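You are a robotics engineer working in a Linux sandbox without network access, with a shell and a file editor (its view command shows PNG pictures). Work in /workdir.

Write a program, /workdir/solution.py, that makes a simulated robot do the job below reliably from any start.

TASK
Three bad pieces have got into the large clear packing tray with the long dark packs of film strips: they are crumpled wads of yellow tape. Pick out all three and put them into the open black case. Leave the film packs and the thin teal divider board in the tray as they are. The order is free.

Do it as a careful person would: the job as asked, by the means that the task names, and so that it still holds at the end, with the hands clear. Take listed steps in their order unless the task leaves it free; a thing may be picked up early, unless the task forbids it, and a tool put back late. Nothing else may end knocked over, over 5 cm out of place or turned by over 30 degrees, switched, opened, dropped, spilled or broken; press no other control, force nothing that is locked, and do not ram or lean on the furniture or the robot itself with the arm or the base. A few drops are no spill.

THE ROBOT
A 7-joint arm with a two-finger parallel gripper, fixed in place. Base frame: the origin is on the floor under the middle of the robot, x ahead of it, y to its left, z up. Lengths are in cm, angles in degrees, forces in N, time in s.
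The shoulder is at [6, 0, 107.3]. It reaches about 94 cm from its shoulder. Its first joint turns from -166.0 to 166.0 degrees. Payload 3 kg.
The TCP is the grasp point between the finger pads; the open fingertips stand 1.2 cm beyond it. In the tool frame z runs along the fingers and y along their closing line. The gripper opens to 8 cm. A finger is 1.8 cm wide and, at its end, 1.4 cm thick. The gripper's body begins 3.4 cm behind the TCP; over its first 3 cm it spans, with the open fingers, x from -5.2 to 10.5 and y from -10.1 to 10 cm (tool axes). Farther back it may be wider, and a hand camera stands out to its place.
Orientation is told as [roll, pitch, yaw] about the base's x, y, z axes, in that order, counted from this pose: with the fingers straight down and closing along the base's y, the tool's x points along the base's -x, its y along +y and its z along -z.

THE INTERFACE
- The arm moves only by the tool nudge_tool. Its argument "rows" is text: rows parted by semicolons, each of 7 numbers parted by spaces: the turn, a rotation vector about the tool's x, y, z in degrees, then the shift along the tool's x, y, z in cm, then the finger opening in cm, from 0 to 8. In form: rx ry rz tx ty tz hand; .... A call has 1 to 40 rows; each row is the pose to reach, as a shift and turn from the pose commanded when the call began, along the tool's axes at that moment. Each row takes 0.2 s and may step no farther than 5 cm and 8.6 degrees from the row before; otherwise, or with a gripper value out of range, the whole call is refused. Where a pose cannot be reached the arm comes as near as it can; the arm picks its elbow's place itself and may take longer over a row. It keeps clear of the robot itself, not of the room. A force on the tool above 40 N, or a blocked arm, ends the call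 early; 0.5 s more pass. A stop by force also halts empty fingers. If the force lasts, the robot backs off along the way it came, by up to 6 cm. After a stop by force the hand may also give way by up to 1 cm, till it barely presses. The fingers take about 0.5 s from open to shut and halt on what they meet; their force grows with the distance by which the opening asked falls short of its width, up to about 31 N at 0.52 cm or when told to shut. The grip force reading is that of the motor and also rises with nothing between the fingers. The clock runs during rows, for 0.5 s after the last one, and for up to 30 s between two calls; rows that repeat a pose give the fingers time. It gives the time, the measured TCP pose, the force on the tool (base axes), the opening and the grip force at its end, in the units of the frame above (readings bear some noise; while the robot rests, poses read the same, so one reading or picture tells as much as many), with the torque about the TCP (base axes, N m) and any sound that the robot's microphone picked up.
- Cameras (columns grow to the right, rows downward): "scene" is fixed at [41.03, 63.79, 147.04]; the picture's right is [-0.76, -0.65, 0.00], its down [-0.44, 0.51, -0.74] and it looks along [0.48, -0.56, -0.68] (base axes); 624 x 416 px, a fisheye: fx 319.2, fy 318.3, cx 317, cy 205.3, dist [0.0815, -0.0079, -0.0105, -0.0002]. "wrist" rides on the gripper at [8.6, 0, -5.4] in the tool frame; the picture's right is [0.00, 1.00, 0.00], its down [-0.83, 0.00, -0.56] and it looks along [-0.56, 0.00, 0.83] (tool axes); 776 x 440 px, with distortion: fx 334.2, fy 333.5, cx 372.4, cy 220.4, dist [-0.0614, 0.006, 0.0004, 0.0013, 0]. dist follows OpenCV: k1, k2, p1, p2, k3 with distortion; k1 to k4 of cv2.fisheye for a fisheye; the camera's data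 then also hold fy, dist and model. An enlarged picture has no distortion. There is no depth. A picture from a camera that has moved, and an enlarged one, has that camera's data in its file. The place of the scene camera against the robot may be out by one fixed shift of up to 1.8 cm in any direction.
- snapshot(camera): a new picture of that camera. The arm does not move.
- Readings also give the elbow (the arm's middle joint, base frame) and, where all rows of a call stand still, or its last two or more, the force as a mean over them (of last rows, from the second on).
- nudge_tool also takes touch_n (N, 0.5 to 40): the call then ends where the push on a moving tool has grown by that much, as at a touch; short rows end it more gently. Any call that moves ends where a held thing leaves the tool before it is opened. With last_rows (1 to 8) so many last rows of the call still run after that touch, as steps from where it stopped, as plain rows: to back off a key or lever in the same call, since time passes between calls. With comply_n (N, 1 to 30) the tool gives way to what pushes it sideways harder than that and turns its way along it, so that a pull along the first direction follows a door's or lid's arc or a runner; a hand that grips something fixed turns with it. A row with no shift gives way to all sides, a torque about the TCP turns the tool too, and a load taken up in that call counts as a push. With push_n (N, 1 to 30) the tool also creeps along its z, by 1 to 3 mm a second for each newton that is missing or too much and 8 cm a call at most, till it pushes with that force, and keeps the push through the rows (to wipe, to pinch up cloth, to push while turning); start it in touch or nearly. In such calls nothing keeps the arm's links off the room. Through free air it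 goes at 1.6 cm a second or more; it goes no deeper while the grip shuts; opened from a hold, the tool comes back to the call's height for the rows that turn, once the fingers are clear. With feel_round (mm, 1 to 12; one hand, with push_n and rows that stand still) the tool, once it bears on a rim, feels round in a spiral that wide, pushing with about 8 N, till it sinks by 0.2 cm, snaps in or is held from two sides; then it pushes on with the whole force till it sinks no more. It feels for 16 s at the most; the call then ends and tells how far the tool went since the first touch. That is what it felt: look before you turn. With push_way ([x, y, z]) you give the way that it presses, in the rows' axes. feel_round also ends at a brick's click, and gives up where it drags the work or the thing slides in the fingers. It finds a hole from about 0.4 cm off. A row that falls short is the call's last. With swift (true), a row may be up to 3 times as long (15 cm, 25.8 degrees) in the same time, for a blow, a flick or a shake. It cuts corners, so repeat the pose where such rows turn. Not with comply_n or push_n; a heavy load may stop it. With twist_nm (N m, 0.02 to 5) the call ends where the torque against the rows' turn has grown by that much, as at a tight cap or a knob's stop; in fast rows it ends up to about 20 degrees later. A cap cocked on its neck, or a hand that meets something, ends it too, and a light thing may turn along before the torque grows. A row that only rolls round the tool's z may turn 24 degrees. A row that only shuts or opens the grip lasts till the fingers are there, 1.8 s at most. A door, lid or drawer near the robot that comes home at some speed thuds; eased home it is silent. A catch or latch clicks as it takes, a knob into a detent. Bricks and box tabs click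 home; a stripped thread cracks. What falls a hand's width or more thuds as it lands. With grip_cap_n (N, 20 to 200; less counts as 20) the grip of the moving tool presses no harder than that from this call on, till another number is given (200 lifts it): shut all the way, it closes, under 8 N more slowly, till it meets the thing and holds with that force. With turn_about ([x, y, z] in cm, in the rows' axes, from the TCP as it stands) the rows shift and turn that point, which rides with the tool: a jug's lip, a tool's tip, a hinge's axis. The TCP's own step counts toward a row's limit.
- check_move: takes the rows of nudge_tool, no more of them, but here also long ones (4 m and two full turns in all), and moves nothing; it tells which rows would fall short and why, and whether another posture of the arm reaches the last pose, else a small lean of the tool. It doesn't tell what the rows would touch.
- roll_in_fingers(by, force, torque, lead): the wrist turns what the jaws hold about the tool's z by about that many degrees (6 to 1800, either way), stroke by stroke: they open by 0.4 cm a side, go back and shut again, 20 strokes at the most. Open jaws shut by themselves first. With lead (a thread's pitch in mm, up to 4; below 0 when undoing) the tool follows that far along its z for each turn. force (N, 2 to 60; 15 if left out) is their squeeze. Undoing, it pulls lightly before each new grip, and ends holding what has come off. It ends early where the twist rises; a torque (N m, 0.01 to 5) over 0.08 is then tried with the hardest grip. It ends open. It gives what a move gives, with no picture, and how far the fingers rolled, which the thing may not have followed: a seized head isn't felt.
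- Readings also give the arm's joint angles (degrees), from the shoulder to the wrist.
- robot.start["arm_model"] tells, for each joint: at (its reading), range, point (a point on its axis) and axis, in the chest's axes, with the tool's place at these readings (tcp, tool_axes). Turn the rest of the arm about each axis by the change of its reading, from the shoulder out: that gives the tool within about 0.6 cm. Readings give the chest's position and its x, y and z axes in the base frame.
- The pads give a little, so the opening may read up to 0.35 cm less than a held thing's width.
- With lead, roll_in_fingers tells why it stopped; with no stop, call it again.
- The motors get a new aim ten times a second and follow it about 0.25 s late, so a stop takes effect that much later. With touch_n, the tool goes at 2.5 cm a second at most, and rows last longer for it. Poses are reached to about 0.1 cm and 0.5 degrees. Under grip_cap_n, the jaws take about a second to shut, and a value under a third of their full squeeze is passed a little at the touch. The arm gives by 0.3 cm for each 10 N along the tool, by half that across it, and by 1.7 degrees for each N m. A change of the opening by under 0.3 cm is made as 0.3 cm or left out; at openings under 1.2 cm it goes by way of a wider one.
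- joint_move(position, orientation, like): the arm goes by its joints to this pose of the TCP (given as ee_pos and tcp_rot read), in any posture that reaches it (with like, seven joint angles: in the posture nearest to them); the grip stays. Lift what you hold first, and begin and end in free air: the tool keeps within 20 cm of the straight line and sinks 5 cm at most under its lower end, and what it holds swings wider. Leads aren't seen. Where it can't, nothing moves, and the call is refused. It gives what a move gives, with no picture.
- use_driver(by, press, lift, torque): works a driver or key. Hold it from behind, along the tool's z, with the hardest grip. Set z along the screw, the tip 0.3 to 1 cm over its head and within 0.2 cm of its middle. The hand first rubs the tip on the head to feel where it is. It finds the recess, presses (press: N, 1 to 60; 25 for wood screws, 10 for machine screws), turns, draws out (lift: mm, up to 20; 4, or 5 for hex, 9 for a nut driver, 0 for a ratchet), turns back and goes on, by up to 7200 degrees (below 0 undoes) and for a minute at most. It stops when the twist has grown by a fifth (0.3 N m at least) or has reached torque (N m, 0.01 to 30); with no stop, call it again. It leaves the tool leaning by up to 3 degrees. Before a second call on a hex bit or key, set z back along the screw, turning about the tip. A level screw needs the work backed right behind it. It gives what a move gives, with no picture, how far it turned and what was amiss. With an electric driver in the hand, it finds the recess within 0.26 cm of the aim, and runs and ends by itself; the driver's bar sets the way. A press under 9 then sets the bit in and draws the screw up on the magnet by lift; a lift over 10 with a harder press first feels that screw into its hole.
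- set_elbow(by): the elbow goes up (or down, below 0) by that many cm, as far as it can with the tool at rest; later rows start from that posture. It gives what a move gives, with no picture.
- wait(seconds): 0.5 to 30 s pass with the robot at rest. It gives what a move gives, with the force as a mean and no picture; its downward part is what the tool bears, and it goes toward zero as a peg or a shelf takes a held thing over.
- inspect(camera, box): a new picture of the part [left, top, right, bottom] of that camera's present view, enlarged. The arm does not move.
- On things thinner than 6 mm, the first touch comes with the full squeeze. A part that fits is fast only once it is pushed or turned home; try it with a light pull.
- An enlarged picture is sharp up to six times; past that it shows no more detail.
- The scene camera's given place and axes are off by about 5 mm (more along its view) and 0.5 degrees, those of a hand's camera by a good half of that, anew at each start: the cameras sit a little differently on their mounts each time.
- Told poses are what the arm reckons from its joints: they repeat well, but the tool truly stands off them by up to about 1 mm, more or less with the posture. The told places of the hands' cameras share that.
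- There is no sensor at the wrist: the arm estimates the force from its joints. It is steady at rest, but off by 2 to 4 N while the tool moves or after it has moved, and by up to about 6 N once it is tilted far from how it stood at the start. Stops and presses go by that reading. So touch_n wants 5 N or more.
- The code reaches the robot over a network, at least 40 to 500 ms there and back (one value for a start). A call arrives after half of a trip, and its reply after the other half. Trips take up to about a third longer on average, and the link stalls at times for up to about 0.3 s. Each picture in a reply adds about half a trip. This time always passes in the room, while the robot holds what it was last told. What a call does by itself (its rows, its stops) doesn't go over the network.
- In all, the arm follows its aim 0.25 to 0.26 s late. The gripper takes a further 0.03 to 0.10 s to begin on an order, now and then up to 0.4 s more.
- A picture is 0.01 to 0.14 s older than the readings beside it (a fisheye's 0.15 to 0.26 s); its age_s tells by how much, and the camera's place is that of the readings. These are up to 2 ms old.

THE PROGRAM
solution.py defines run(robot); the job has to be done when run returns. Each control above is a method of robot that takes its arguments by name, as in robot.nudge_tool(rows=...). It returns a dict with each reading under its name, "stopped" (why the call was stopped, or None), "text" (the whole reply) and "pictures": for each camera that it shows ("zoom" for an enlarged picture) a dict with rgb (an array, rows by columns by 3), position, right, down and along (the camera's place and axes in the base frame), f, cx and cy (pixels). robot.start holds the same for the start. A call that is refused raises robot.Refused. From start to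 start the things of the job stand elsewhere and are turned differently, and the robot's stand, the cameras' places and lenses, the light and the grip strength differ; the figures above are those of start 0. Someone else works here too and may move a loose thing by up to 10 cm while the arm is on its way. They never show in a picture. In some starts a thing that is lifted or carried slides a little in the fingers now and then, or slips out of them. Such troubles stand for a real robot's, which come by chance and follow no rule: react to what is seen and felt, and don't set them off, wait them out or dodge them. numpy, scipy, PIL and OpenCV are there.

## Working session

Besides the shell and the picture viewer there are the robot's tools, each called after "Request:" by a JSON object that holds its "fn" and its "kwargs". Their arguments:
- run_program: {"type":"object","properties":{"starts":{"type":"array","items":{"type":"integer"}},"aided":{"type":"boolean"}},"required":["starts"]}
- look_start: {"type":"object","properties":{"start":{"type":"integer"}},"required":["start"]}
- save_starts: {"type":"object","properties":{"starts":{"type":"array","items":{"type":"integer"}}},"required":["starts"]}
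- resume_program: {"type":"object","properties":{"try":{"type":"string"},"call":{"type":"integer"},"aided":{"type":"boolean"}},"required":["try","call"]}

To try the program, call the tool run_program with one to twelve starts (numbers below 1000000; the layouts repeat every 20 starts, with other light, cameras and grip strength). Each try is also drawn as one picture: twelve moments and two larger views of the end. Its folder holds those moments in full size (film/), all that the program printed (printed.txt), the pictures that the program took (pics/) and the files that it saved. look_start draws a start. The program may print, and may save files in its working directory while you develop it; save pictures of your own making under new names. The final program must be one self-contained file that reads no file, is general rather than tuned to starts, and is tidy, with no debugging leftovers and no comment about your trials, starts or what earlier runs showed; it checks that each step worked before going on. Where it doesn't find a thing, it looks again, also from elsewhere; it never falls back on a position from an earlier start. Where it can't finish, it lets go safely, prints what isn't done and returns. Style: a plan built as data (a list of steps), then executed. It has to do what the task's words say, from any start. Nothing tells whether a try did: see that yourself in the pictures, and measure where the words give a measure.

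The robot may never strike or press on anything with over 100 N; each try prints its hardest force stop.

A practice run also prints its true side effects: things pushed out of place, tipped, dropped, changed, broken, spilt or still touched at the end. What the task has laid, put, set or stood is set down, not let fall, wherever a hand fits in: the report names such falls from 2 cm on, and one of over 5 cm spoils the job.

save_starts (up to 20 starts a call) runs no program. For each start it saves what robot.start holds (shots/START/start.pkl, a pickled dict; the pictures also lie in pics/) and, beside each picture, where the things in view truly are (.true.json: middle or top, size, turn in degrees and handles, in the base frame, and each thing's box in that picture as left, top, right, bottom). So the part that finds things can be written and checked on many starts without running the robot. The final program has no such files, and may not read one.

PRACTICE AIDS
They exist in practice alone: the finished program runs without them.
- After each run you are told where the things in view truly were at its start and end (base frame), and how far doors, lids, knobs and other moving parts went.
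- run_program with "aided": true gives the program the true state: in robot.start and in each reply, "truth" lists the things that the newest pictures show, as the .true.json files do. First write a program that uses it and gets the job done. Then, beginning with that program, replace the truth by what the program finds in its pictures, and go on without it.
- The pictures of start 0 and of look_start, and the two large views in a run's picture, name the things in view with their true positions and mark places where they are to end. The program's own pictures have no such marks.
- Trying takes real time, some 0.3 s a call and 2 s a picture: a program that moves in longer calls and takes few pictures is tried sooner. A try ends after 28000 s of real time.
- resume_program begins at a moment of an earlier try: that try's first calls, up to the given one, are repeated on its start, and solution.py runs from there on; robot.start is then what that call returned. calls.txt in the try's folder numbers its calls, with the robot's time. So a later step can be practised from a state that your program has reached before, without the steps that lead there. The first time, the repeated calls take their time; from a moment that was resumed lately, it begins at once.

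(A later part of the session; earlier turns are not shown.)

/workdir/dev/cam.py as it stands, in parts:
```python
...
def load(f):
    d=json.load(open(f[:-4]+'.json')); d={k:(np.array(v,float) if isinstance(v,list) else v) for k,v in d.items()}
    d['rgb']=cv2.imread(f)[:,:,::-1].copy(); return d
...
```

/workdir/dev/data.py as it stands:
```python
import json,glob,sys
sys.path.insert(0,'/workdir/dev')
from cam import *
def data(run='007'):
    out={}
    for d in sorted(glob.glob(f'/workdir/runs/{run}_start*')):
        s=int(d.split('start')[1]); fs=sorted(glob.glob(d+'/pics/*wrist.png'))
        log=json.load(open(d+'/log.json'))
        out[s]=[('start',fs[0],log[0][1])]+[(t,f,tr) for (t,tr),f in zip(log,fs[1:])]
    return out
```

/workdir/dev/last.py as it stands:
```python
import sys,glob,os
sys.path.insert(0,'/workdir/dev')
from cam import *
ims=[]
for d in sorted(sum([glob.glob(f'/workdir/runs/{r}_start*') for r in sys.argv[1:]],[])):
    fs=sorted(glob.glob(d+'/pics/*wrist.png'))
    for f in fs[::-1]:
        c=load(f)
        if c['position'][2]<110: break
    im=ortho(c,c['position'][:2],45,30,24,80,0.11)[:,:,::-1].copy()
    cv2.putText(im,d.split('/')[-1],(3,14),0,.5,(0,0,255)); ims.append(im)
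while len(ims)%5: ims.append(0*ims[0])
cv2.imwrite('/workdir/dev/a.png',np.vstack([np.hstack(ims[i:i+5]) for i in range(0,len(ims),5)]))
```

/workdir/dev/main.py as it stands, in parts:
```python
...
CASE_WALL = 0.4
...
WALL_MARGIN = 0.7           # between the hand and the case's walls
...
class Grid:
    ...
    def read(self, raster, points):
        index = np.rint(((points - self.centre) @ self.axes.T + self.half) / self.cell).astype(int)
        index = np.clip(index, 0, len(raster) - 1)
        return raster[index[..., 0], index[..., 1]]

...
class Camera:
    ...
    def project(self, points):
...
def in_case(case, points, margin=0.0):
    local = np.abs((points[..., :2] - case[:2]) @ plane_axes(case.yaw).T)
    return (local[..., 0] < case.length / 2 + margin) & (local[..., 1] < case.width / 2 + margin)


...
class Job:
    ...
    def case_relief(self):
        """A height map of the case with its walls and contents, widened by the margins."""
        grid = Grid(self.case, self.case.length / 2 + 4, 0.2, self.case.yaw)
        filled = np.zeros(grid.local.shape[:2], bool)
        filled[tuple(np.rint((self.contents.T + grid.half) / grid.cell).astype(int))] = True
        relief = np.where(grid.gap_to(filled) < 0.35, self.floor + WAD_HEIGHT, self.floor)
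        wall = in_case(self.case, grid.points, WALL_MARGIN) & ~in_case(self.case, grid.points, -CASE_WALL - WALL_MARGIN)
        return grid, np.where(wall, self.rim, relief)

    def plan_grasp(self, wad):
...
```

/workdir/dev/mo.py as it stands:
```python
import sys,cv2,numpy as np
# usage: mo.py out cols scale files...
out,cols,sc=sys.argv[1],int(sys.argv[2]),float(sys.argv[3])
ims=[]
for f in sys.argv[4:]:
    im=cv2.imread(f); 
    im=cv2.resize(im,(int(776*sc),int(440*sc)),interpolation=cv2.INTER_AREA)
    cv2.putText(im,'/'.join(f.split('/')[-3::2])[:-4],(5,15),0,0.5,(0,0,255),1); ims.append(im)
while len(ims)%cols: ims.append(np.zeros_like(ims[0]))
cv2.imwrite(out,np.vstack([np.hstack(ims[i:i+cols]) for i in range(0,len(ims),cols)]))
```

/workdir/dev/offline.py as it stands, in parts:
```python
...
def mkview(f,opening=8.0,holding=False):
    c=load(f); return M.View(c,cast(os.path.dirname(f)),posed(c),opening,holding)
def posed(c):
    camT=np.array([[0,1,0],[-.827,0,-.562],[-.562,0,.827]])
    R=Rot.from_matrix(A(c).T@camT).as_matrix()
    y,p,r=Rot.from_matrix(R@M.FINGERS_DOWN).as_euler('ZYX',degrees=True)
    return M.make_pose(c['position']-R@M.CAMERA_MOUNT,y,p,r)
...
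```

Request:
{"fn": "run_program", "kwargs": {"starts": [10,17,19,21,3,4,1,7], "aided": true}}

```text
start 10: the program ran to its end; ended at 252 s after 148 calls; force stops 0; side effects: none; picture: runs/016_start10/film.png
truly, at the start (base frame, cm): wad of used tape middle [47.4, 23.3, 76.2], turned -45.0 degrees; storage case middle [80.6, 4.2, 78.3], turned 45.0 degrees; wad of used tape middle [40.4, 40.2, 76.3], turned -45.0 degrees; wad of used tape middle [58.0, 25.5, 76.1], turned -45.0 degrees; divider board middle [40.1, 41.9, 75.0], turned -59.0 degrees
truly, at the end (base frame, cm): wad of used tape middle [79.2, -0.8, 76.2], turned -32.0 degrees; storage case middle [80.6, 4.3, 78.3], turned 45.0 degrees; wad of used tape middle [86.1, 6.7, 76.1], turned -96.0 degrees; divider board middle [40.1, 41.9, 75.0], turned -59.0 degrees
TEST drop (14, -2.2, 5.5) [71.2 30.1]
carry wad 1 to the case: test
TEST drop None [53.5 28.4]
carry wad 2 to the case: test
TEST drop (-3, -7.0, 5.5) [58.6 17.7]
carry wad 3 to the case: test
Done: 3 wads are in the case.

start 17: the program ran to its end; ended at 245 s after 133 calls; force stops 0; side effects: none; picture: runs/016_start17/film.png
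truly, at the start (base frame, cm): wad of used tape middle [47.4, 30.4, 76.2], turned -45.0 degrees; storage case middle [80.6, 11.3, 78.3], turned 45.0 degrees; wad of used tape middle [40.4, 47.3, 76.3], turned -45.0 degrees; wad of used tape middle [58.0, 32.6, 76.1], turned -45.0 degrees
truly, at the end (base frame, cm): wad of used tape middle [79.2, 6.6, 76.2], turned -43.0 degrees; storage case middle [80.6, 11.3, 78.3], turned 45.0 degrees; wad of used tape middle [85.9, 13.8, 76.0], turned 157.0 degrees; wad of used tape middle [81.8, 16.1, 76.1], turned -83.0 degrees; divider board middle [40.1, 49.0, 75.0], turned -59.0 degrees
TEST drop (2.3, -1.2, 4.5) [60.3 32.8]
carry wad 1 to the case: test
TEST drop (-19, 14, 5.5) [34.3 35.7]
carry wad 2 to the case: test
TEST drop None [52.  26.1]
carry wad 3 to the case: test
Done: 3 wads are in the case.

start 19: the program ran to its end; ended at 264 s after 144 calls; force stops 0; side effects: none; picture: runs/016_start19/film.png
truly, at the start (base frame, cm): wad of used tape middle [47.4, 30.4, 76.2], turned -45.0 degrees; storage case middle [80.6, 11.3, 78.3], turned 45.0 degrees; wad of used tape middle [40.4, 47.3, 76.3], turned -45.0 degrees; wad of used tape middle [58.0, 32.6, 76.1], turned -45.0 degrees; divider board middle [40.0, 49.0, 75.0], turned -59.0 degrees
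truly, at the end (base frame, cm): wad of used tape middle [79.4, 6.8, 76.2], turned -43.0 degrees; storage case middle [80.7, 11.4, 78.3], turned 45.0 degrees; wad of used tape middle [81.3, 16.4, 76.0], turned -178.0 degrees; wad of used tape middle [84.9, 12.7, 76.1], turned 162.0 degrees; divider board middle [40.0, 49.0, 75.0], turned -59.0 degrees
TEST drop (-3, -7.0, 5.5) [58.4 24.9]
carry wad 1 to the case: test
TEST drop (-18.0, -0.5, 5.5) [42.1 23.4]
carry wad 2 to the case: test
TEST drop (12, -7.2, 4.5) [71.6 32. ]
carry wad 3 to the case: test
Done: 3 wads are in the case.

start 21: the program ran to its end; ended at 257 s after 151 calls; force stops 0; side effects: none; picture: runs/016_start21/film.png
truly, at the start (base frame, cm): wad of used tape middle [47.4, 30.4, 76.2], turned -45.0 degrees; storage case middle [77.1, 11.6, 78.3], turned -134.0 degrees; wad of used tape middle [40.4, 47.3, 76.3], turned -45.0 degrees; wad of used tape middle [58.0, 32.6, 76.1], turned -45.0 degrees
truly, at the end (base frame, cm): wad of used tape middle [76.1, 7.3, 76.2], turned -46.0 degrees; storage case middle [77.2, 11.6, 78.3], turned -134.0 degrees; wad of used tape middle [81.5, 13.6, 76.0], turned -109.0 degrees; divider board middle [40.1, 49.0, 75.0], turned -59.0 degrees
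TEST drop (2.3, -1.2, 4.5) [61.1 32.6]
carry wad 1 to the case: test
TEST drop None [63.6 25.1]
carry wad 2 to the case: test
pick up wad 3: the fingers did not get down beside the wad
TEST drop (-19, 14, 5.5) [35.1 35.5]
carry wad 3 to the case: test
Done: 3 wads are in the case.

start 3: the program ran to its end; ended at 224 s after 133 calls; force stops 0; side effects: none; picture: runs/016_start3/film.png
truly, at the start (base frame, cm): wad of used tape middle [43.8, 33.9, 76.2], turned -45.0 degrees; storage case middle [77.1, 14.9, 78.3], turned 45.0 degrees; wad of used tape middle [36.8, 50.8, 76.3], turned -45.0 degrees; wad of used tape middle [54.5, 36.1, 76.1], turned -45.0 degrees; divider board middle [36.5, 52.5, 75.0], turned -59.0 degrees
truly, at the end (base frame, cm): wad of used tape middle [75.7, 9.9, 76.2], turned -42.0 degrees; storage case middle [77.1, 14.9, 78.3], turned 45.0 degrees; wad of used tape middle [82.1, 16.8, 76.0], turned -29.0 degrees; divider board middle [36.5, 52.5, 75.0], turned -59.0 degrees
TEST drop (-19, 14, 5.5) [30.7 39. ]
carry wad 1 to the case: test
TEST drop None [52.7 36.7]
carry wad 2 to the case: test
TEST drop (-18.0, -0.5, 5.5) [38.6 26.9]
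carry wad 3 to the case: test
Done: 3 wads are in the case.

start 4: the program ran to its end; ended at 239 s after 144 calls; force stops 0; side effects: none; picture: runs/016_start4/film.png
truly, at the start (base frame, cm): wad of used tape middle [50.9, 33.9, 76.2], turned -45.0 degrees; storage case middle [84.1, 14.8, 78.3], turned 45.0 degrees; wad of used tape middle [43.9, 50.8, 76.3], turned -45.0 degrees; wad of used tape middle [61.5, 36.1, 76.1], turned -45.0 degrees
truly, at the end (base frame, cm): wad of used tape middle [85.2, 19.7, 76.2], turned 138.0 degrees; storage case middle [84.1, 14.8, 78.3], turned 45.0 degrees; wad of used tape middle [90.1, 15.6, 76.0], turned 130.0 degrees; wad of used tape middle [80.6, 14.7, 76.1], turned 142.0 degrees; divider board middle [43.6, 52.6, 75.0], turned -60.0 degrees
TEST drop None [75.8 22.8]
carry wad 1 to the case: test
TEST drop (-18.0, -0.5, 5.5) [46.3 26.8]
carry wad 2 to the case: test
TEST drop (11, 4, 5.5) [69.5 44.8]
carry wad 3 to the case: test
Done: 3 wads are in the case.

start 1: the program ran to its end; ended at 263 s after 147 calls; force stops 0; side effects: none; picture: runs/016_start1/film.png
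truly, at the start (base frame, cm): wad of used tape middle [47.4, 30.4, 76.2], turned -45.0 degrees; storage case middle [77.1, 11.6, 78.3], turned -134.0 degrees; wad of used tape middle [40.4, 47.3, 76.3], turned -45.0 degrees; wad of used tape middle [58.0, 32.6, 76.1], turned -45.0 degrees
truly, at the end (base frame, cm): wad of used tape middle [75.5, 6.8, 76.2], turned -46.0 degrees; storage case middle [77.1, 11.6, 78.3], turned -134.0 degrees; wad of used tape middle [83.3, 14.2, 75.9], turned -31.0 degrees; wad of used tape middle [79.1, 16.4, 76.1], turned -44.0 degrees; divider board middle [40.1, 49.0, 75.0], turned -59.0 degrees
TEST drop (-18.0, -0.5, 5.5) [42.6 23.4]
carry wad 1 to the case: test
TEST drop (-12, 25, 5.5) [35.4 48.6]
carry wad 2 to the case: test
TEST drop (9, 11, 5.5) [60.6 46.5]
carry wad 3 to the case: test
Done: 3 wads are in the case.

start 7: the program ran to its end; ended at 326 s after 197 calls; force stops 0; side effects: none; picture: runs/016_start7/film.png
truly, at the start (base frame, cm): wad of used tape middle [43.8, 33.9, 76.2], turned -45.0 degrees; storage case middle [77.1, 14.9, 78.3], turned 45.0 degrees; wad of used tape middle [36.8, 50.8, 76.3], turned -45.0 degrees; wad of used tape middle [54.5, 36.1, 76.1], turned -45.0 degrees; divider board middle [36.5, 52.5, 75.0], turned -59.0 degrees
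truly, at the end (base frame, cm): wad of used tape middle [75.7, 9.9, 76.2], turned -41.0 degrees; storage case middle [77.1, 14.9, 78.3], turned 45.0 degrees; wad of used tape middle [81.9, 17.0, 76.0], turned -114.0 degrees; divider board middle [36.5, 52.6, 75.0], turned -59.0 degrees
TEST drop (2.3, -1.2, 4.5) [56.8 36.3]
carry wad 1 to the case: test
pick up wad 2: the wad is not between the fingers
pick up wad 2: the fingers did not get down beside the wad
TEST drop (11, 4, 5.5) [61.9 45.1]
carry wad 2 to the case: test
pick up wad 2: the fingers did not get down beside the wad
TEST drop (9, 11, 5.5) [56.7 50.2]
carry wad 3 to the case: test
Done: 3 wads are in the case.
```

```bash
cd /workdir/dev; python -m pyflakes main.py 2>&1 | head; python - <<'E'
import ast,re,collections
s=open('main.py').read(); t=ast.parse(s)
names=set()
for n in ast.walk(t):
    if isinstance(n,(ast.FunctionDef,ast.ClassDef)): names.add(n.name)
    if isinstance(n,ast.Name) and isinstance(n.ctx,ast.Store): names.add(n.id)
    if isinstance(n,ast.Attribute) and isinstance(n.ctx,ast.Store): names.add(n.attr)
print([n for n in names if len(re.findall(r'\b'+n+r'\b',s))<2])
print([(i+1,len(l)) for i,l in enumerate(s.split('\n')) if len(l)>119])
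E
grep -n "#" main.py | grep -v "# ----" | cut -c1-150 | head -70; sed -n '/def case_outline/,/def fit_rim/p' main.py; sed -n '/def plan_grasp/,/def plan_spot/p' main.py
```

```text
python3.13: No module named pyflakes
['run']
[(699, 120)]
16:PATIENCE = 7                # how often one step may fail before the job is given up
18:# The robot
21:WRIST_BACK, WRIST_ASIDE = 20.7, 8.8     # the wrist's centre, seen from the TCP
22:ARM_LENGTH = 71.2           # shoulder to wrist, a little short of full stretch
23:YAW_RANGE = (-95, 185)      # tool yaw against the arm's heading that the last joint allows
26:HAND_BOXES = [              # x, y and z spans in the tool frame
27:    ((-1.9, 1.9), (-10.1, 10.1), (-6.2, -3.4)),     # body
28:    ((-3.0, 3.0), (-10.4, 10.4), (-9.0, -6.2)),     # body, farther back
29:    ((-5.2, -2.6), (-2.6, 2.6), (-9.0, -4.5)),      # housing opposite the camera
30:    ((7.6, 10.6), (-2.0, 2.0), (-9.0, -5.0)),       # camera
33:TRAVEL_PACE, FEEL_PACE, TURN_PACE = 2.6, 0.3, 6.0   # per row
36:# The work
37:WAD_SPAN = (1.9, 7.5)       # what a wad may measure, seen from above
40:CASE_SPAN = (9.0, 32.0)     # what the case may measure
42:TRAY_WALL = 2.6             # width of the tray's sloping wall, seen from above
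43:FINGER_PLAY = 0.8           # between a wad and each open finger, where room is short
44:WIDE_PLAY = 1.3             # the same, where it is not
45:FINGER_ROOM = 0.7           # between the open fingers and anything else
46:WALL_MARGIN = 0.7           # between the hand and the case's walls
48:DRAG_LENGTH = 4.0           # how far a wedged wad is drawn into the open
50:# Places to survey from: heading against the first sighting, and the camera's radius.
54:Case = namedtuple("Case", "x y yaw length width rim")       # the rim's outer edge
57:Spot = namedtuple("Spot", "along across height turn pitch roll")    # in the case's frame
232:        # A wad behind the tray's clear wall is only tinged with yellow.
236:        # The table, the floor and the cardboard are all greener than the case.
240:        # The packs' grey tops are more violet than the table and the tray.
419:        # The bare table is greener than the table seen through the tray.
435:        self.hand = FULL_OPEN       # the opening asked for
527:        self.level = None           # height of the middle of a wad that lies in the tray, as seen
528:        self.height_errors = []     # how much higher than seen the tray's floor was felt
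529:        self.loose = []             # places of the wads outside the case
531:        self.case_places = []       # where the case may be, till it has been measured
532:        self.contents = np.zeros((0, 2))    # yellow points in the case, in its frame
533:        self.counted = 0            # wads seen in the case
534:        self.done = 0               # wads taken as put away
536:        self.drags = []             # where a wad was dragged from, and which way
721:                    + 0.3 * (near.read(things, middle - 3.5 * direction(yaw)) < 0)      # would hide the grip
814:            again = nearest(close) or nearest(close, higher=3.0)    # it may lie on a pack
def case_outline(view, near, rim):
    """The rectangle round the black patch nearest to a place, seen from above; None without one."""
    grid = Grid(near, 28, 0.2)
    black, = view.sample(lifted(grid.points, rim), view.black & view.clear)
    solid = grid.opened(ndimage.binary_fill_holes(ndimage.binary_closing(black, iterations=3)), 2.2)
    patches = [grid.points[patch] for patch in grid.patches(solid)]
    if not patches:
        return None
    points = min(patches, key=lambda p: distance(p.mean(axis=0), near) - np.sqrt(len(p)) * grid.cell)
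    (x, y), (a, b), yaw = cv2.minAreaRect(points.astype(np.float32))
    return Case(x, y, yaw if a > b else yaw + 90, max(a, b), min(a, b), rim)


def rim_contrast(view, cases):
    """For each case and side: how clearly the picture shows that edge, and how much of it is in view.

    A side seen from within stands out against what lies behind the case; on a
    side seen from without, the rim is lighter than the inside beyond it.
    """
    x, y, yaw, length, width, rim = (column[:, None, None] for column in np.transpose(cases))
    normals = np.array([(1, 0), (-1, 0), (0, 1), (0, -1)], float)[:, None]
    square = normals + np.linspace(-0.8, 0.8, 21)[:, None] * normals[..., ::-1]
    cos, sin = np.cos(np.radians(yaw)), np.sin(np.radians(yaw))

    def along_sides(offset):
        a = square[..., 0] * length / 2 + offset * normals[..., 0]
        b = square[..., 1] * width / 2 + offset * normals[..., 1]
        return np.stack([x + a * cos - b * sin, y + a * sin + b * cos, rim + 0 * a], -1)

    edge = along_sides(0.0)
    from_without = ((view.eye - edge) * (along_sides(1.0) - edge)).sum(axis=-1) > 0
    (outer, outer_green, outer_seen), (inner, inner_green, inner_seen) = (
        view.sample(along_sides(step - CASE_WALL * from_without), view.grey, view.green, view.clear)
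        for step in (0.22, -0.22))
    lighter = np.clip(np.log((outer + 4) / (inner + 4)) / 0.6, -0.3, 1)
    greener = np.clip((outer_green - inner_green) / 0.06, -0.3, 1)
    contrast = np.where(from_without | (outer > 135), lighter, greener) * (inner < 115)
    seen = outer_seen & inner_seen
    return (contrast * seen).sum(axis=2) / np.maximum(seen.sum(axis=2), 1), seen.mean(axis=2)


def fit_rim(view, case, resize):
    def plan_grasp(self, wad):
        """The grasp across a narrow side of the wad that leaves the fingers and the hand most room."""
        near, things, wall = self.around
        sight = np.outer(np.linspace(0.3, 1, 10), CAMERA_MOUNT)
        options = []
        for yaw, pitch, play in product(range(0, 360, 10), (0, 15, -15, 28, -28), (WIDE_PLAY, FINGER_PLAY)):
            spread = wad.outline @ direction(yaw + 90)
            width = np.ptp(spread)
            middle = wad.centre[:2] + (spread.max() + spread.min()) / 2 * direction(yaw + 90)
            pose = make_pose(lifted(middle, wad.centre[2] + 0.3), yaw, pitch)
            axes, opening = tool_axes(yaw, pitch, 0), min(width + 2 * play, FULL_OPEN)
            if not yaw_allowed(yaw, middle) or self.arm.overreach(pose[:3] - [0, 0, 0.5], axes) > 0:
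                continue
            body = to_base(pose, np.vstack([HAND_BODY, sight]))
            if (in_case(self.case, body, WALL_MARGIN) & (body[:, 2] < self.rim + 0.5)).any():
                continue
            pads = np.array(list(product((-0.9, 0, 0.9), np.linspace(width / 2 + 0.3, opening / 2 + 1.5, 6))))
            pads = middle + np.vstack([pads, -pads]) @ plane_axes(yaw)
            cost = (width - 0.8 * play + 0.06 * abs(pitch) + 0.002 * abs(pose[3] - self.arm.pose[3])
                    + 0.3 * (near.read(things, middle - 3.5 * direction(yaw)) < 0)      # would hide the grip
                    + 2.0 * max(FINGER_ROOM - near.read(things, pads).min(), 0)
                    + 2.0 * np.clip(FINGER_ROOM - near.read(wall, pads).min(), 0, 3.5)
                    + 3.0 * sum(distance(pose, failed) < 2.5 and abs((yaw - failed[3] + 90) % 180 - 90) < 25
                                for failed in self.failed_grasps))
            options.append((cost, Grasp(pose, opening, width)))
        if not options:
            raise Setback("the hand cannot get at the wad")
        return min(options, key=lambda option: option[0])[1]

    def plan_drag(self):
        """The way from the wad that leads to most room, and has not been tried from there."""
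        near, things, wall = self.around
        room = np.minimum(np.minimum(things, wall), DRAG_LENGTH)
        tried = [way for start, way in self.drags if distance(start, near.centre) < 1.5]

        def promise(way):
            path = near.centre + np.outer(np.linspace(1, DRAG_LENGTH, 6), way)
            return near.read(room, path).mean() - sum(way @ other > 0.85 for other in tried)

        return max(map(direction, range(0, 360, 10)), key=promise)

    def plan_spot(self):
```

```bash
cd /workdir/dev; python - <<'E'
s=open('main.py').read()
a='''        wall = in_case(self.case, grid.points, WALL_MARGIN) & ~in_case(self.case, grid.points, -CASE_WALL - WALL_MARGIN)
        return grid, np.where(wall, self.rim, relief)
'''
b='''        inside = in_case(self.case, grid.points, -CASE_WALL - WALL_MARGIN)
        return grid, np.where(in_case(self.case, grid.points, WALL_MARGIN) & ~inside, self.rim, relief)
'''
assert s.count(a)==1
s=s.replace(a,b)
open('main.py','w').write(s)
E
cp main.py ../solution.py; python -c "import ast;ast.parse(open('/workdir/solution.py').read())"; md5sum ../solution.py; grep -n "open(\|truth\|TEST" ../solution.py
```

```text
9831b78e1a9c3f1339e8a35f162f9ad5  ../solution.py
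```

Request:
{"fn": "run_program", "kwargs": {"starts": [135,136,137,138,139,140,141,142,143,144,145,146]}}

```text
start 135: the program ran to its end; ended at 161 s after 88 calls; force stops 0; side effects: none; picture: runs/017_start135/film.png
truly, at the start (base frame, cm): wad of used tape middle [47.4, 30.4, 76.2], turned -45.0 degrees; storage case middle [80.6, 11.3, 78.3], turned 45.0 degrees; wad of used tape middle [40.4, 47.3, 76.3], turned -45.0 degrees; wad of used tape middle [58.0, 32.5, 76.1], turned -45.0 degrees; divider board middle [40.1, 49.0, 75.0], turned -59.0 degrees
truly, at the end (base frame, cm): wad of used tape middle [85.1, 12.5, 76.2], turned -47.0 degrees; storage case middle [80.6, 11.3, 78.3], turned 45.0 degrees; wad of used tape middle [79.6, 6.3, 76.1], turned -29.0 degrees; divider board middle [40.1, 49.0, 75.0], turned -59.0 degrees
Done: 3 wads are in the case.

start 136: the program ran to its end; ended at 149 s after 76 calls; force stops 0; side effects: none; picture: runs/017_start136/film.png
truly, at the start (base frame, cm): wad of used tape middle [50.9, 33.9, 76.2], turned -45.0 degrees; storage case middle [84.1, 14.8, 78.3], turned 45.0 degrees; wad of used tape middle [43.9, 50.8, 76.3], turned -45.0 degrees; wad of used tape middle [61.5, 36.1, 76.1], turned -45.0 degrees; divider board middle [43.6, 52.5, 75.0], turned -59.0 degrees
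truly, at the end (base frame, cm): wad of used tape middle [78.8, 13.9, 76.2], turned 136.0 degrees; storage case middle [84.1, 14.8, 78.3], turned 45.0 degrees; wad of used tape middle [84.0, 8.1, 76.0], turned -77.0 degrees; wad of used tape middle [87.7, 17.1, 76.1], turned -39.0 degrees; divider board middle [43.6, 52.5, 75.0], turned -60.0 degrees
Done: 3 wads are in the case.

start 137: the program ran to its end; ended at 132 s after 76 calls; force stops 0; side effects: none; picture: runs/017_start137/film.png
truly, at the start (base frame, cm): wad of used tape middle [47.4, 30.4, 76.2], turned -45.0 degrees; storage case middle [80.6, 11.3, 78.3], turned 45.0 degrees; wad of used tape middle [40.4, 47.3, 76.3], turned -45.0 degrees; wad of used tape middle [58.0, 32.6, 76.1], turned -45.0 degrees; divider board middle [40.0, 49.0, 75.0], turned -59.0 degrees
truly, at the end (base frame, cm): wad of used tape middle [85.1, 12.4, 76.2], turned -32.0 degrees; storage case middle [80.6, 11.3, 78.3], turned 45.0 degrees; wad of used tape middle [81.5, 16.2, 76.0], turned 130.0 degrees; wad of used tape middle [78.9, 6.5, 76.1], turned -34.0 degrees; divider board middle [40.0, 49.0, 75.0], turned -59.0 degrees
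Done: 3 wads are in the case.

start 138: the program ran to its end; ended at 140 s after 76 calls; force stops 0; side effects: none; picture: runs/017_start138/film.png
truly, at the start (base frame, cm): wad of used tape middle [47.4, 30.4, 76.2], turned -45.0 degrees; storage case middle [80.6, 11.3, 78.3], turned 45.0 degrees; wad of used tape middle [40.4, 47.3, 76.3], turned -45.0 degrees; wad of used tape middle [58.0, 32.6, 76.1], turned -45.0 degrees
truly, at the end (base frame, cm): wad of used tape middle [85.3, 12.7, 76.2], turned -50.0 degrees; storage case middle [80.7, 11.4, 78.3], turned 45.0 degrees; wad of used tape middle [80.0, 7.0, 76.1], turned -31.0 degrees; divider board middle [40.1, 49.0, 75.0], turned -59.0 degrees
Done: 3 wads are in the case.

start 139: the program ran to its end; ended at 167 s after 76 calls; force stops 0; side effects: none; picture: runs/017_start139/film.png
truly, at the start (base frame, cm): wad of used tape middle [47.4, 30.4, 76.2], turned -45.0 degrees; storage case middle [80.6, 11.3, 78.3], turned 45.0 degrees; wad of used tape middle [40.4, 47.3, 76.3], turned -45.0 degrees; wad of used tape middle [58.0, 32.5, 76.1], turned -45.0 degrees; divider board middle [40.1, 49.0, 75.0], turned -59.0 degrees
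truly, at the end (base frame, cm): wad of used tape middle [85.8, 13.1, 76.2], turned -43.0 degrees; storage case middle [80.6, 11.3, 78.3], turned 45.0 degrees; wad of used tape middle [80.1, 7.6, 76.1], turned -29.0 degrees; divider board middle [40.1, 49.0, 75.0], turned -59.0 degrees
Done: 3 wads are in the case.

start 140: the program ran to its end; ended at 139 s after 84 calls; force stops 0; side effects: none; picture: runs/017_start140/film.png
truly, at the start (base frame, cm): wad of used tape middle [47.4, 37.4, 76.2], turned -45.0 degrees; storage case middle [80.6, 18.4, 78.3], turned 45.0 degrees; wad of used tape middle [40.4, 54.3, 76.3], turned -45.0 degrees; wad of used tape middle [58.0, 39.6, 76.1], turned -45.0 degrees; divider board middle [40.1, 56.0, 75.0], turned -59.0 degrees
truly, at the end (base frame, cm): wad of used tape middle [78.4, 14.3, 76.2], turned -37.0 degrees; storage case middle [80.6, 18.4, 78.3], turned 45.0 degrees; wad of used tape middle [84.9, 19.3, 76.1], turned -28.0 degrees; divider board middle [40.1, 56.1, 75.0], turned -60.0 degrees
Done: 3 wads are in the case.

start 141: the program ran to its end; ended at 144 s after 78 calls; force stops 0; side effects: none; picture: runs/017_start141/film.png
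truly, at the start (base frame, cm): wad of used tape middle [47.4, 30.4, 76.2], turned -45.0 degrees; storage case middle [77.1, 11.5, 78.3], turned -134.0 degrees; wad of used tape middle [40.4, 47.3, 76.3], turned -45.0 degrees; wad of used tape middle [58.0, 32.5, 76.1], turned -45.0 degrees
truly, at the end (base frame, cm): wad of used tape middle [81.8, 12.7, 76.2], turned -37.0 degrees; storage case middle [77.2, 11.5, 78.3], turned -134.0 degrees; wad of used tape middle [77.9, 15.7, 76.0], turned 140.0 degrees; wad of used tape middle [76.9, 7.8, 76.1], turned -34.0 degrees; divider board middle [40.1, 49.0, 75.0], turned -59.0 degrees
Done: 3 wads are in the case.

start 142: the program ran to its end; ended at 141 s after 76 calls; force stops 0; side effects: none; picture: runs/017_start142/film.png
truly, at the start (base frame, cm): wad of used tape middle [47.4, 23.3, 76.2], turned -45.0 degrees; storage case middle [80.6, 4.2, 78.3], turned 45.0 degrees; wad of used tape middle [40.4, 40.2, 76.3], turned -45.0 degrees; wad of used tape middle [58.0, 25.5, 76.1], turned -45.0 degrees; divider board middle [40.1, 41.9, 75.0], turned -59.0 degrees
truly, at the end (base frame, cm): wad of used tape middle [85.0, 5.5, 76.2], turned -31.0 degrees; storage case middle [80.6, 4.2, 78.3], turned 45.0 degrees; wad of used tape middle [79.4, -0.6, 76.1], turned -25.0 degrees; divider board middle [40.0, 41.9, 75.0], turned -60.0 degrees
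Done: 3 wads are in the case.

start 143: the program ran to its end; ended at 158 s after 75 calls; force stops 0; side effects: none; picture: runs/017_start143/film.png
truly, at the start (base frame, cm): wad of used tape middle [43.8, 33.9, 76.2], turned -45.0 degrees; storage case middle [77.1, 14.9, 78.3], turned 45.0 degrees; wad of used tape middle [36.8, 50.8, 76.3], turned -45.0 degrees; wad of used tape middle [54.5, 36.1, 76.1], turned -45.0 degrees; divider board middle [36.5, 52.5, 75.0], turned -59.0 degrees
truly, at the end (base frame, cm): wad of used tape middle [82.6, 16.0, 76.2], turned -31.0 degrees; storage case middle [77.1, 14.9, 78.3], turned 45.0 degrees; wad of used tape middle [79.0, 20.0, 76.0], turned 143.0 degrees; wad of used tape middle [76.3, 10.8, 76.1], turned -26.0 degrees; divider board middle [36.5, 52.5, 75.0], turned -59.0 degrees
set wad 3 down in the case: the wad slipped out of the fingers
Done: 3 wads are in the case.

start 144: the program ran to its end; ended at 162 s after 76 calls; force stops 0; side effects: none; picture: runs/017_start144/film.png
truly, at the start (base frame, cm): wad of used tape middle [50.9, 33.9, 76.2], turned -45.0 degrees; storage case middle [84.1, 14.9, 78.3], turned 45.0 degrees; wad of used tape middle [43.9, 50.8, 76.3], turned -45.0 degrees; wad of used tape middle [61.5, 36.1, 76.1], turned -45.0 degrees; divider board middle [43.6, 52.5, 75.0], turned -59.0 degrees
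truly, at the end (base frame, cm): wad of used tape middle [79.4, 14.3, 76.2], turned 132.0 degrees; storage case middle [84.1, 14.9, 78.3], turned 45.0 degrees; wad of used tape middle [89.8, 14.8, 76.0], turned -63.0 degrees; wad of used tape middle [85.9, 20.1, 76.1], turned 161.0 degrees; divider board middle [43.6, 52.6, 75.0], turned -59.0 degrees
Done: 3 wads are in the case.

start 145: the program ran to its end; ended at 181 s after 94 calls; force stops 0; side effects: none; picture: runs/017_start145/film.png
truly, at the start (base frame, cm): wad of used tape middle [47.4, 30.4, 76.2], turned -45.0 degrees; storage case middle [80.6, 11.3, 78.3], turned 45.0 degrees; wad of used tape middle [40.4, 47.3, 76.3], turned -45.0 degrees; wad of used tape middle [58.0, 32.6, 76.1], turned -45.0 degrees; divider board middle [40.0, 49.0, 75.0], turned -59.0 degrees
truly, at the end (base frame, cm): wad of used tape middle [79.3, 6.4, 76.2], turned -37.0 degrees; storage case middle [80.6, 11.3, 78.3], turned 45.0 degrees; wad of used tape middle [85.7, 12.8, 76.0], turned -40.0 degrees; wad of used tape middle [81.7, 16.3, 76.1], turned 147.0 degrees; divider board middle [40.0, 49.0, 75.0], turned -59.0 degrees
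Done: 3 wads are in the case.

start 146: the program ran to its end; ended at 180 s after 101 calls; force stops 0; side effects: none; picture: runs/017_start146/film.png
truly, at the start (base frame, cm): wad of used tape middle [47.4, 23.3, 76.2], turned -45.0 degrees; storage case middle [80.6, 4.3, 78.3], turned 45.0 degrees; wad of used tape middle [40.4, 40.2, 76.3], turned -45.0 degrees; wad of used tape middle [58.0, 25.5, 76.1], turned -45.0 degrees; divider board middle [40.0, 41.9, 75.0], turned -59.0 degrees; packing tray middle [64.3, 46.5, 76.2], turned -61.0 degrees
truly, at the end (base frame, cm): wad of used tape middle [79.6, -0.3, 76.2], turned -47.0 degrees; storage case middle [80.6, 4.3, 78.3], turned 45.0 degrees; wad of used tape middle [85.8, 5.7, 76.0], turned -38.0 degrees; wad of used tape middle [82.1, 9.5, 76.1], turned -39.0 degrees; divider board middle [40.1, 42.0, 75.0], turned -59.0 degrees
pick up wad 1: the fingers did not get down beside the wad
pick up wad 2: the wad is not between the fingers
Done: 3 wads are in the case.
```

```bash
cd /workdir/dev; python last.py 017; tail -22 ../runs/017_start143/calls.txt | cut -c1-200; ls ../runs/017_start143/pics | tail -30 | tr '\n' ' '
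```

```text
54 106.7 s snapshot
55 108.7 s nudge_tool
56 110.2 s nudge_tool
57 110.5 s snapshot
58 112.1 s nudge_tool
59 116.5 s nudge_tool
60 117.5 s nudge_tool
61 117.9 s snapshot
62 120.1 s nudge_tool
63 120.5 s snapshot
64 123.2 s nudge_tool
65 130.8 s nudge_tool
66 131.2 s snapshot
67 132.7 s nudge_tool
68 138.5 s nudge_tool
69 140.8 s nudge_tool
70 147.8 s nudge_tool
71 148.2 s snapshot
72 153.3 s nudge_tool
73 153.6 s snapshot
74 157.0 s nudge_tool
75 157.4 s snapshot
041_wrist.json 041_wrist.png 043_wrist.json 043_wrist.png 047_wrist.json 047_wrist.png 053_wrist.json 053_wrist.png 055_wrist.json 055_wrist.png 059_wrist.json 059_wrist.png 068_wrist.json 068_wrist.png 071_wrist.json 071_wrist.png 074_wrist.json 074_wrist.png 079_wrist.json 079_wrist.png 082_wrist.json 082_wrist.png 086_wrist.json 086_wrist.png 093_wrist.json 093_wrist.png 095_wrist.json 095_wrist.png 098_wrist.json 098_wrist.png 
```

View /workdir/dev/a.png

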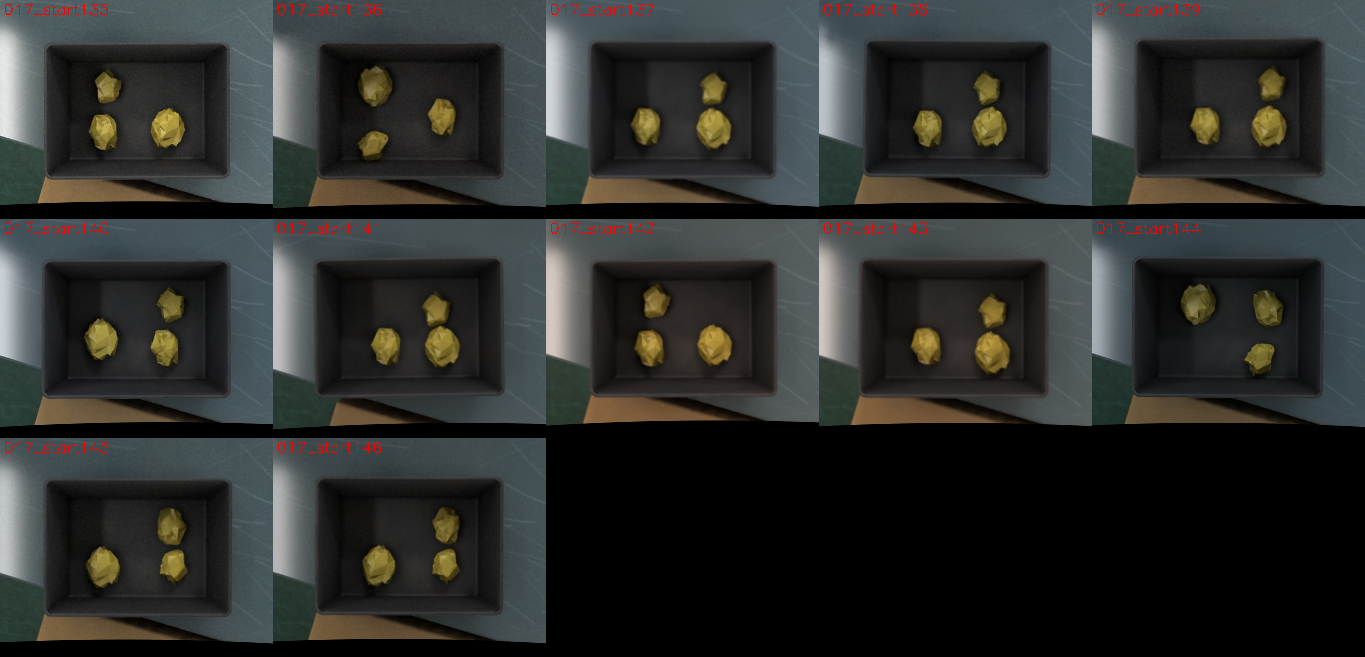

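View /workdir/runs/017_start143/film.png

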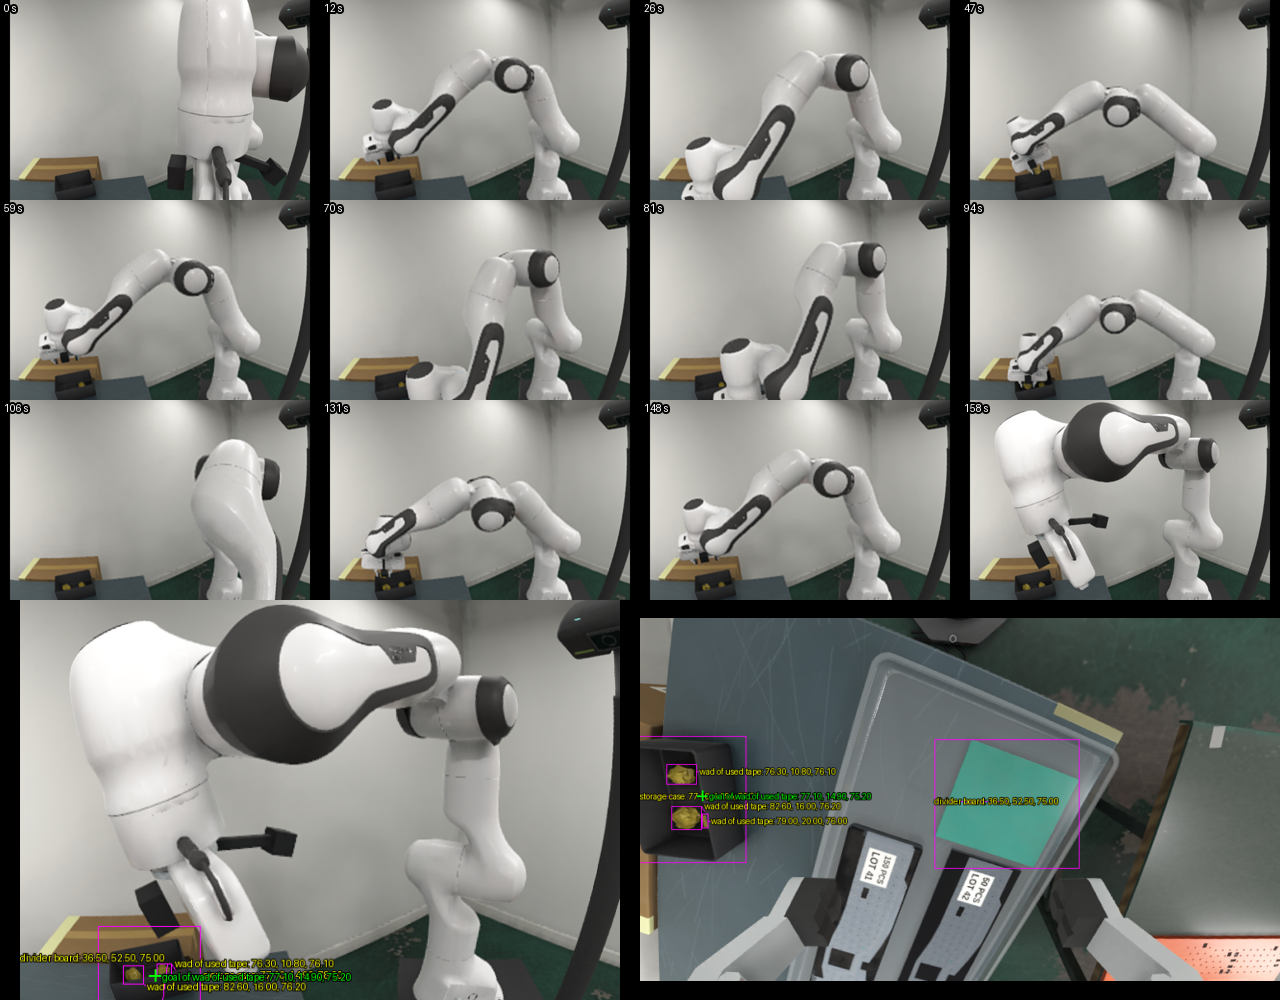

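```bash
cd /workdir/dev; cat > t21.py <<'E'
from offline import *
import re
# shift of the held wad between the picture after gripping and the one above the case
def blob(f):
    v=mkview(f,8); c=load(f); p=posed(c)
    u=v.project(p[None,:3])[0]; lab,n=M.ndimage.label(M.ndimage.binary_opening(v.yellow,np.ones((3,3))))
    k=lab[int(u[1]),int(u[0])]
    if not k: return None
    r,cc=np.nonzero(lab==k); return np.array([cc.mean()-u[0],r.mean()-u[1],np.sqrt(len(r))])
allr=[]
for d in sorted(glob.glob('/workdir/runs/01[0127]_start*')):
    fs=sorted(glob.glob(d+'/pics/*wrist.png')); z=[json.load(open(f[:-4]+'.json'))['position'][2] for f in fs]
    out=[]
    for i in range(1,len(fs)-1):
        if z[i]<84 and z[i+1]>89 and z[i+1]<97:
            a,b=blob(fs[i]),blob(fs[i+1])
            if a is None or b is None: continue
            allr.append([*a,*(b-a)])
            if np.abs(b-a).max()>5: out.append((fs[i][-13:-10],a.round().tolist(),(b-a).round().tolist()))
    if out: print(d[-3:],out)
allr=np.array(allr); print(len(allr)); print(np.percentile(allr,[5,50,95],axis=0))
E
python t21.py; python mo.py a.png 3 0.6 ../runs/017_start143/pics/0{79,82,86}_wrist.png
```

```text
101 [('086', [-1.0, -27.0, 93.0], [-3.0, -12.0, 14.0])]
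102 [('027', [3.0, -22.0, 101.0], [-0.0, -7.0, 6.0]), ('098', [10.0, -20.0, 121.0], [-8.0, -12.0, 5.0])]
103 [('027', [-9.0, -7.0, 102.0], [-1.0, -9.0, 11.0]), ('077', [-3.0, -17.0, 97.0], [-12.0, -16.0, 20.0])]
104 [('026', [-7.0, -9.0, 97.0], [1.0, -9.0, 13.0]), ('051', [-3.0, -17.0, 122.0], [-1.0, -13.0, 11.0]), ('076', [-2.0, -19.0, 97.0], [6.0, -5.0, 15.0])]
105 [('033', [-3.0, -12.0, 98.0], [-1.0, -8.0, 9.0]), ('085', [1.0, -22.0, 95.0], [3.0, -23.0, 21.0])]
106 [('078', [7.0, -25.0, 92.0], [5.0, -12.0, 16.0])]
107 [('028', [5.0, -14.0, 112.0], [-1.0, 4.0, 6.0]), ('054', [-0.0, -13.0, 123.0], [-1.0, 4.0, 7.0]), ('081', [-1.0, -11.0, 104.0], [0.0, -0.0, 5.0])]
108 [('027', [-0.0, -23.0, 99.0], [-1.0, -7.0, 0.0]), ('096', [4.0, -21.0, 117.0], [-2.0, -16.0, 4.0])]
109 [('027', [1.0, -17.0, 91.0], [0.0, -7.0, 9.0]), ('088', [6.0, -27.0, 89.0], [-11.0, -19.0, 21.0])]
110 [('027', [4.0, -16.0, 102.0], [-1.0, -7.0, 6.0]), ('077', [8.0, -24.0, 96.0], [-2.0, -26.0, 22.0])]
111 [('034', [-5.0, -16.0, 122.0], [-1.0, 3.0, 8.0]), ('058', [-4.0, -15.0, 100.0], [-1.0, -9.0, -5.0]), ('086', [-9.0, -9.0, 107.0], [-2.0, -10.0, 15.0])]
112 [('033', [-12.0, -12.0, 104.0], [0.0, -8.0, 8.0]), ('059', [-9.0, -18.0, 128.0], [4.0, -11.0, 5.0])]
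113 [('027', [-4.0, -10.0, 97.0], [-1.0, -7.0, 12.0]), ('093', [1.0, -21.0, 98.0], [-5.0, -15.0, 15.0])]
114 [('090', [5.0, -29.0, 91.0], [1.0, -5.0, 8.0])]
115 [('027', [-9.0, -12.0, 98.0], [0.0, -17.0, 3.0]), ('052', [-6.0, -18.0, 122.0], [5.0, -6.0, -10.0]), ('078', [-5.0, -20.0, 95.0], [-1.0, -17.0, 21.0])]
116 [('028', [3.0, -22.0, 97.0], [-2.0, -7.0, 2.0]), ('054', [6.0, -32.0, 114.0], [-1.0, 7.0, 10.0]), ('114', [11.0, -18.0, 97.0], [-6.0, -10.0, 11.0])]
117 [('028', [-9.0, -17.0, 96.0], [1.0, -10.0, 9.0]), ('081', [-2.0, -22.0, 90.0], [0.0, -35.0, 24.0])]
118 [('027', [-7.0, -18.0, 97.0], [-1.0, -6.0, 8.0]), ('052', [-5.0, -25.0, 116.0], [0.0, -5.0, -3.0]), ('142', [-4.0, -30.0, 88.0], [2.0, -12.0, 22.0])]
119 [('043', [-1.0, -14.0, 120.0], [1.0, -8.0, 5.0]), ('112', [-8.0, -19.0, 96.0], [-6.0, -11.0, 18.0])]
120 [('029', [-11.0, -10.0, 100.0], [-2.0, -11.0, 6.0]), ('056', [-7.0, -12.0, 127.0], [3.0, -7.0, -0.0]), ('083', [-5.0, -19.0, 99.0], [-7.0, -18.0, 14.0])]
121 [('028', [0.0, -19.0, 96.0], [-1.0, -6.0, 8.0])]
122 [('027', [-14.0, -21.0, 97.0], [-1.0, -4.0, 7.0]), ('171', [-0.0, -23.0, 96.0], [-1.0, -25.0, 22.0])]
123 [('028', [-2.0, -25.0, 99.0], [-2.0, -4.0, 7.0]), ('079', [2.0, -30.0, 91.0], [-9.0, -14.0, 19.0])]
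124 [('028', [-8.0, -22.0, 96.0], [2.0, -6.0, 8.0]), ('054', [-3.0, -24.0, 116.0], [-0.0, 4.0, 7.0]), ('080', [-2.0, -28.0, 91.0], [4.0, -3.0, 11.0])]
125 [('057', [-12.0, -17.0, 94.0], [-0.0, -6.0, 4.0]), ('115', [-13.0, -17.0, 120.0], [-4.0, -9.0, 27.0])]
126 [('027', [2.0, -10.0, 102.0], [-1.0, -8.0, 9.0]), ('076', [7.0, -17.0, 98.0], [-5.0, -13.0, 16.0])]
127 [('028', [-9.0, -16.0, 99.0], [-1.0, -7.0, 7.0]), ('080', [-7.0, -24.0, 95.0], [6.0, -12.0, 14.0])]
128 [('094', [3.0, -24.0, 107.0], [0.0, -1.0, 5.0])]
129 [('029', [-10.0, -9.0, 97.0], [2.0, -41.0, 3.0]), ('083', [-1.0, -16.0, 90.0], [-3.0, -11.0, 9.0])]
131 [('027', [-11.0, -21.0, 99.0], [0.0, -5.0, 8.0])]
132 [('027', [-3.0, -26.0, 96.0], [-0.0, -9.0, 8.0]), ('053', [-1.0, -30.0, 118.0], [2.0, 6.0, 12.0])]
133 [('027', [-8.0, -19.0, 96.0], [-2.0, -9.0, 7.0])]
134 [('028', [-4.0, -22.0, 99.0], [1.0, -6.0, 7.0]), ('053', [-0.0, -25.0, 118.0], [0.0, 1.0, 6.0]), ('079', [1.0, -26.0, 91.0], [5.0, -5.0, 14.0])]
135 [('094', [-4.0, -24.0, 96.0], [6.0, -17.0, 17.0])]
136 [('028', [0.0, -9.0, 98.0], [-3.0, -14.0, 6.0]), ('055', [3.0, -19.0, 119.0], [-1.0, 8.0, 10.0]), ('081', [3.0, -19.0, 97.0], [-3.0, -11.0, 6.0])]
137 [('027', [2.0, -6.0, 96.0], [-1.0, -7.0, 13.0]), ('076', [6.0, -18.0, 94.0], [-10.0, -17.0, 20.0])]
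138 [('028', [-7.0, -10.0, 95.0], [-1.0, -8.0, 11.0]), ('080', [-1.0, -19.0, 91.0], [-9.0, -18.0, 23.0])]
139 [('029', [-4.0, -3.0, 98.0], [-1.0, -9.0, 13.0]), ('056', [-1.0, -10.0, 125.0], [1.0, 2.0, 6.0]), ('083', [0.0, -12.0, 98.0], [-6.0, -17.0, 20.0])]
140 [('037', [-3.0, -22.0, 105.0], [-3.0, -5.0, 3.0]), ('061', [0.0, -21.0, 122.0], [2.0, 3.0, -6.0])]
141 [('030', [-13.0, -7.0, 96.0], [-1.0, -9.0, 12.0]), ('081', [-6.0, -14.0, 93.0], [-1.0, 2.0, 9.0])]
142 [('028', [-2.0, -9.0, 98.0], [-2.0, -7.0, 10.0]), ('080', [-4.0, -25.0, 95.0], [7.0, -7.0, 15.0])]
143 [('028', [-8.0, -8.0, 98.0], [-1.0, -11.0, 11.0])]
144 [('028', [-6.0, -7.0, 103.0], [1.0, -8.0, 11.0]), ('054', [-1.0, -13.0, 123.0], [0.0, 5.0, 9.0]), ('080', [2.0, -16.0, 99.0], [-0.0, -3.0, 9.0])]
145 [('035', [-22.0, -19.0, 121.0], [-0.0, 1.0, 6.0])]
146 [('041', [-14.0, -20.0, 116.0], [-0.0, 4.0, 5.0])]
134
[[-13.06 -29.97  91.11  -6.68 -18.31  -3.15]
 [ -2.15 -19.18  99.53  -0.38  -5.34   6.27]
 [  7.27  -8.6  123.26   4.53   3.9   20.95]]
```

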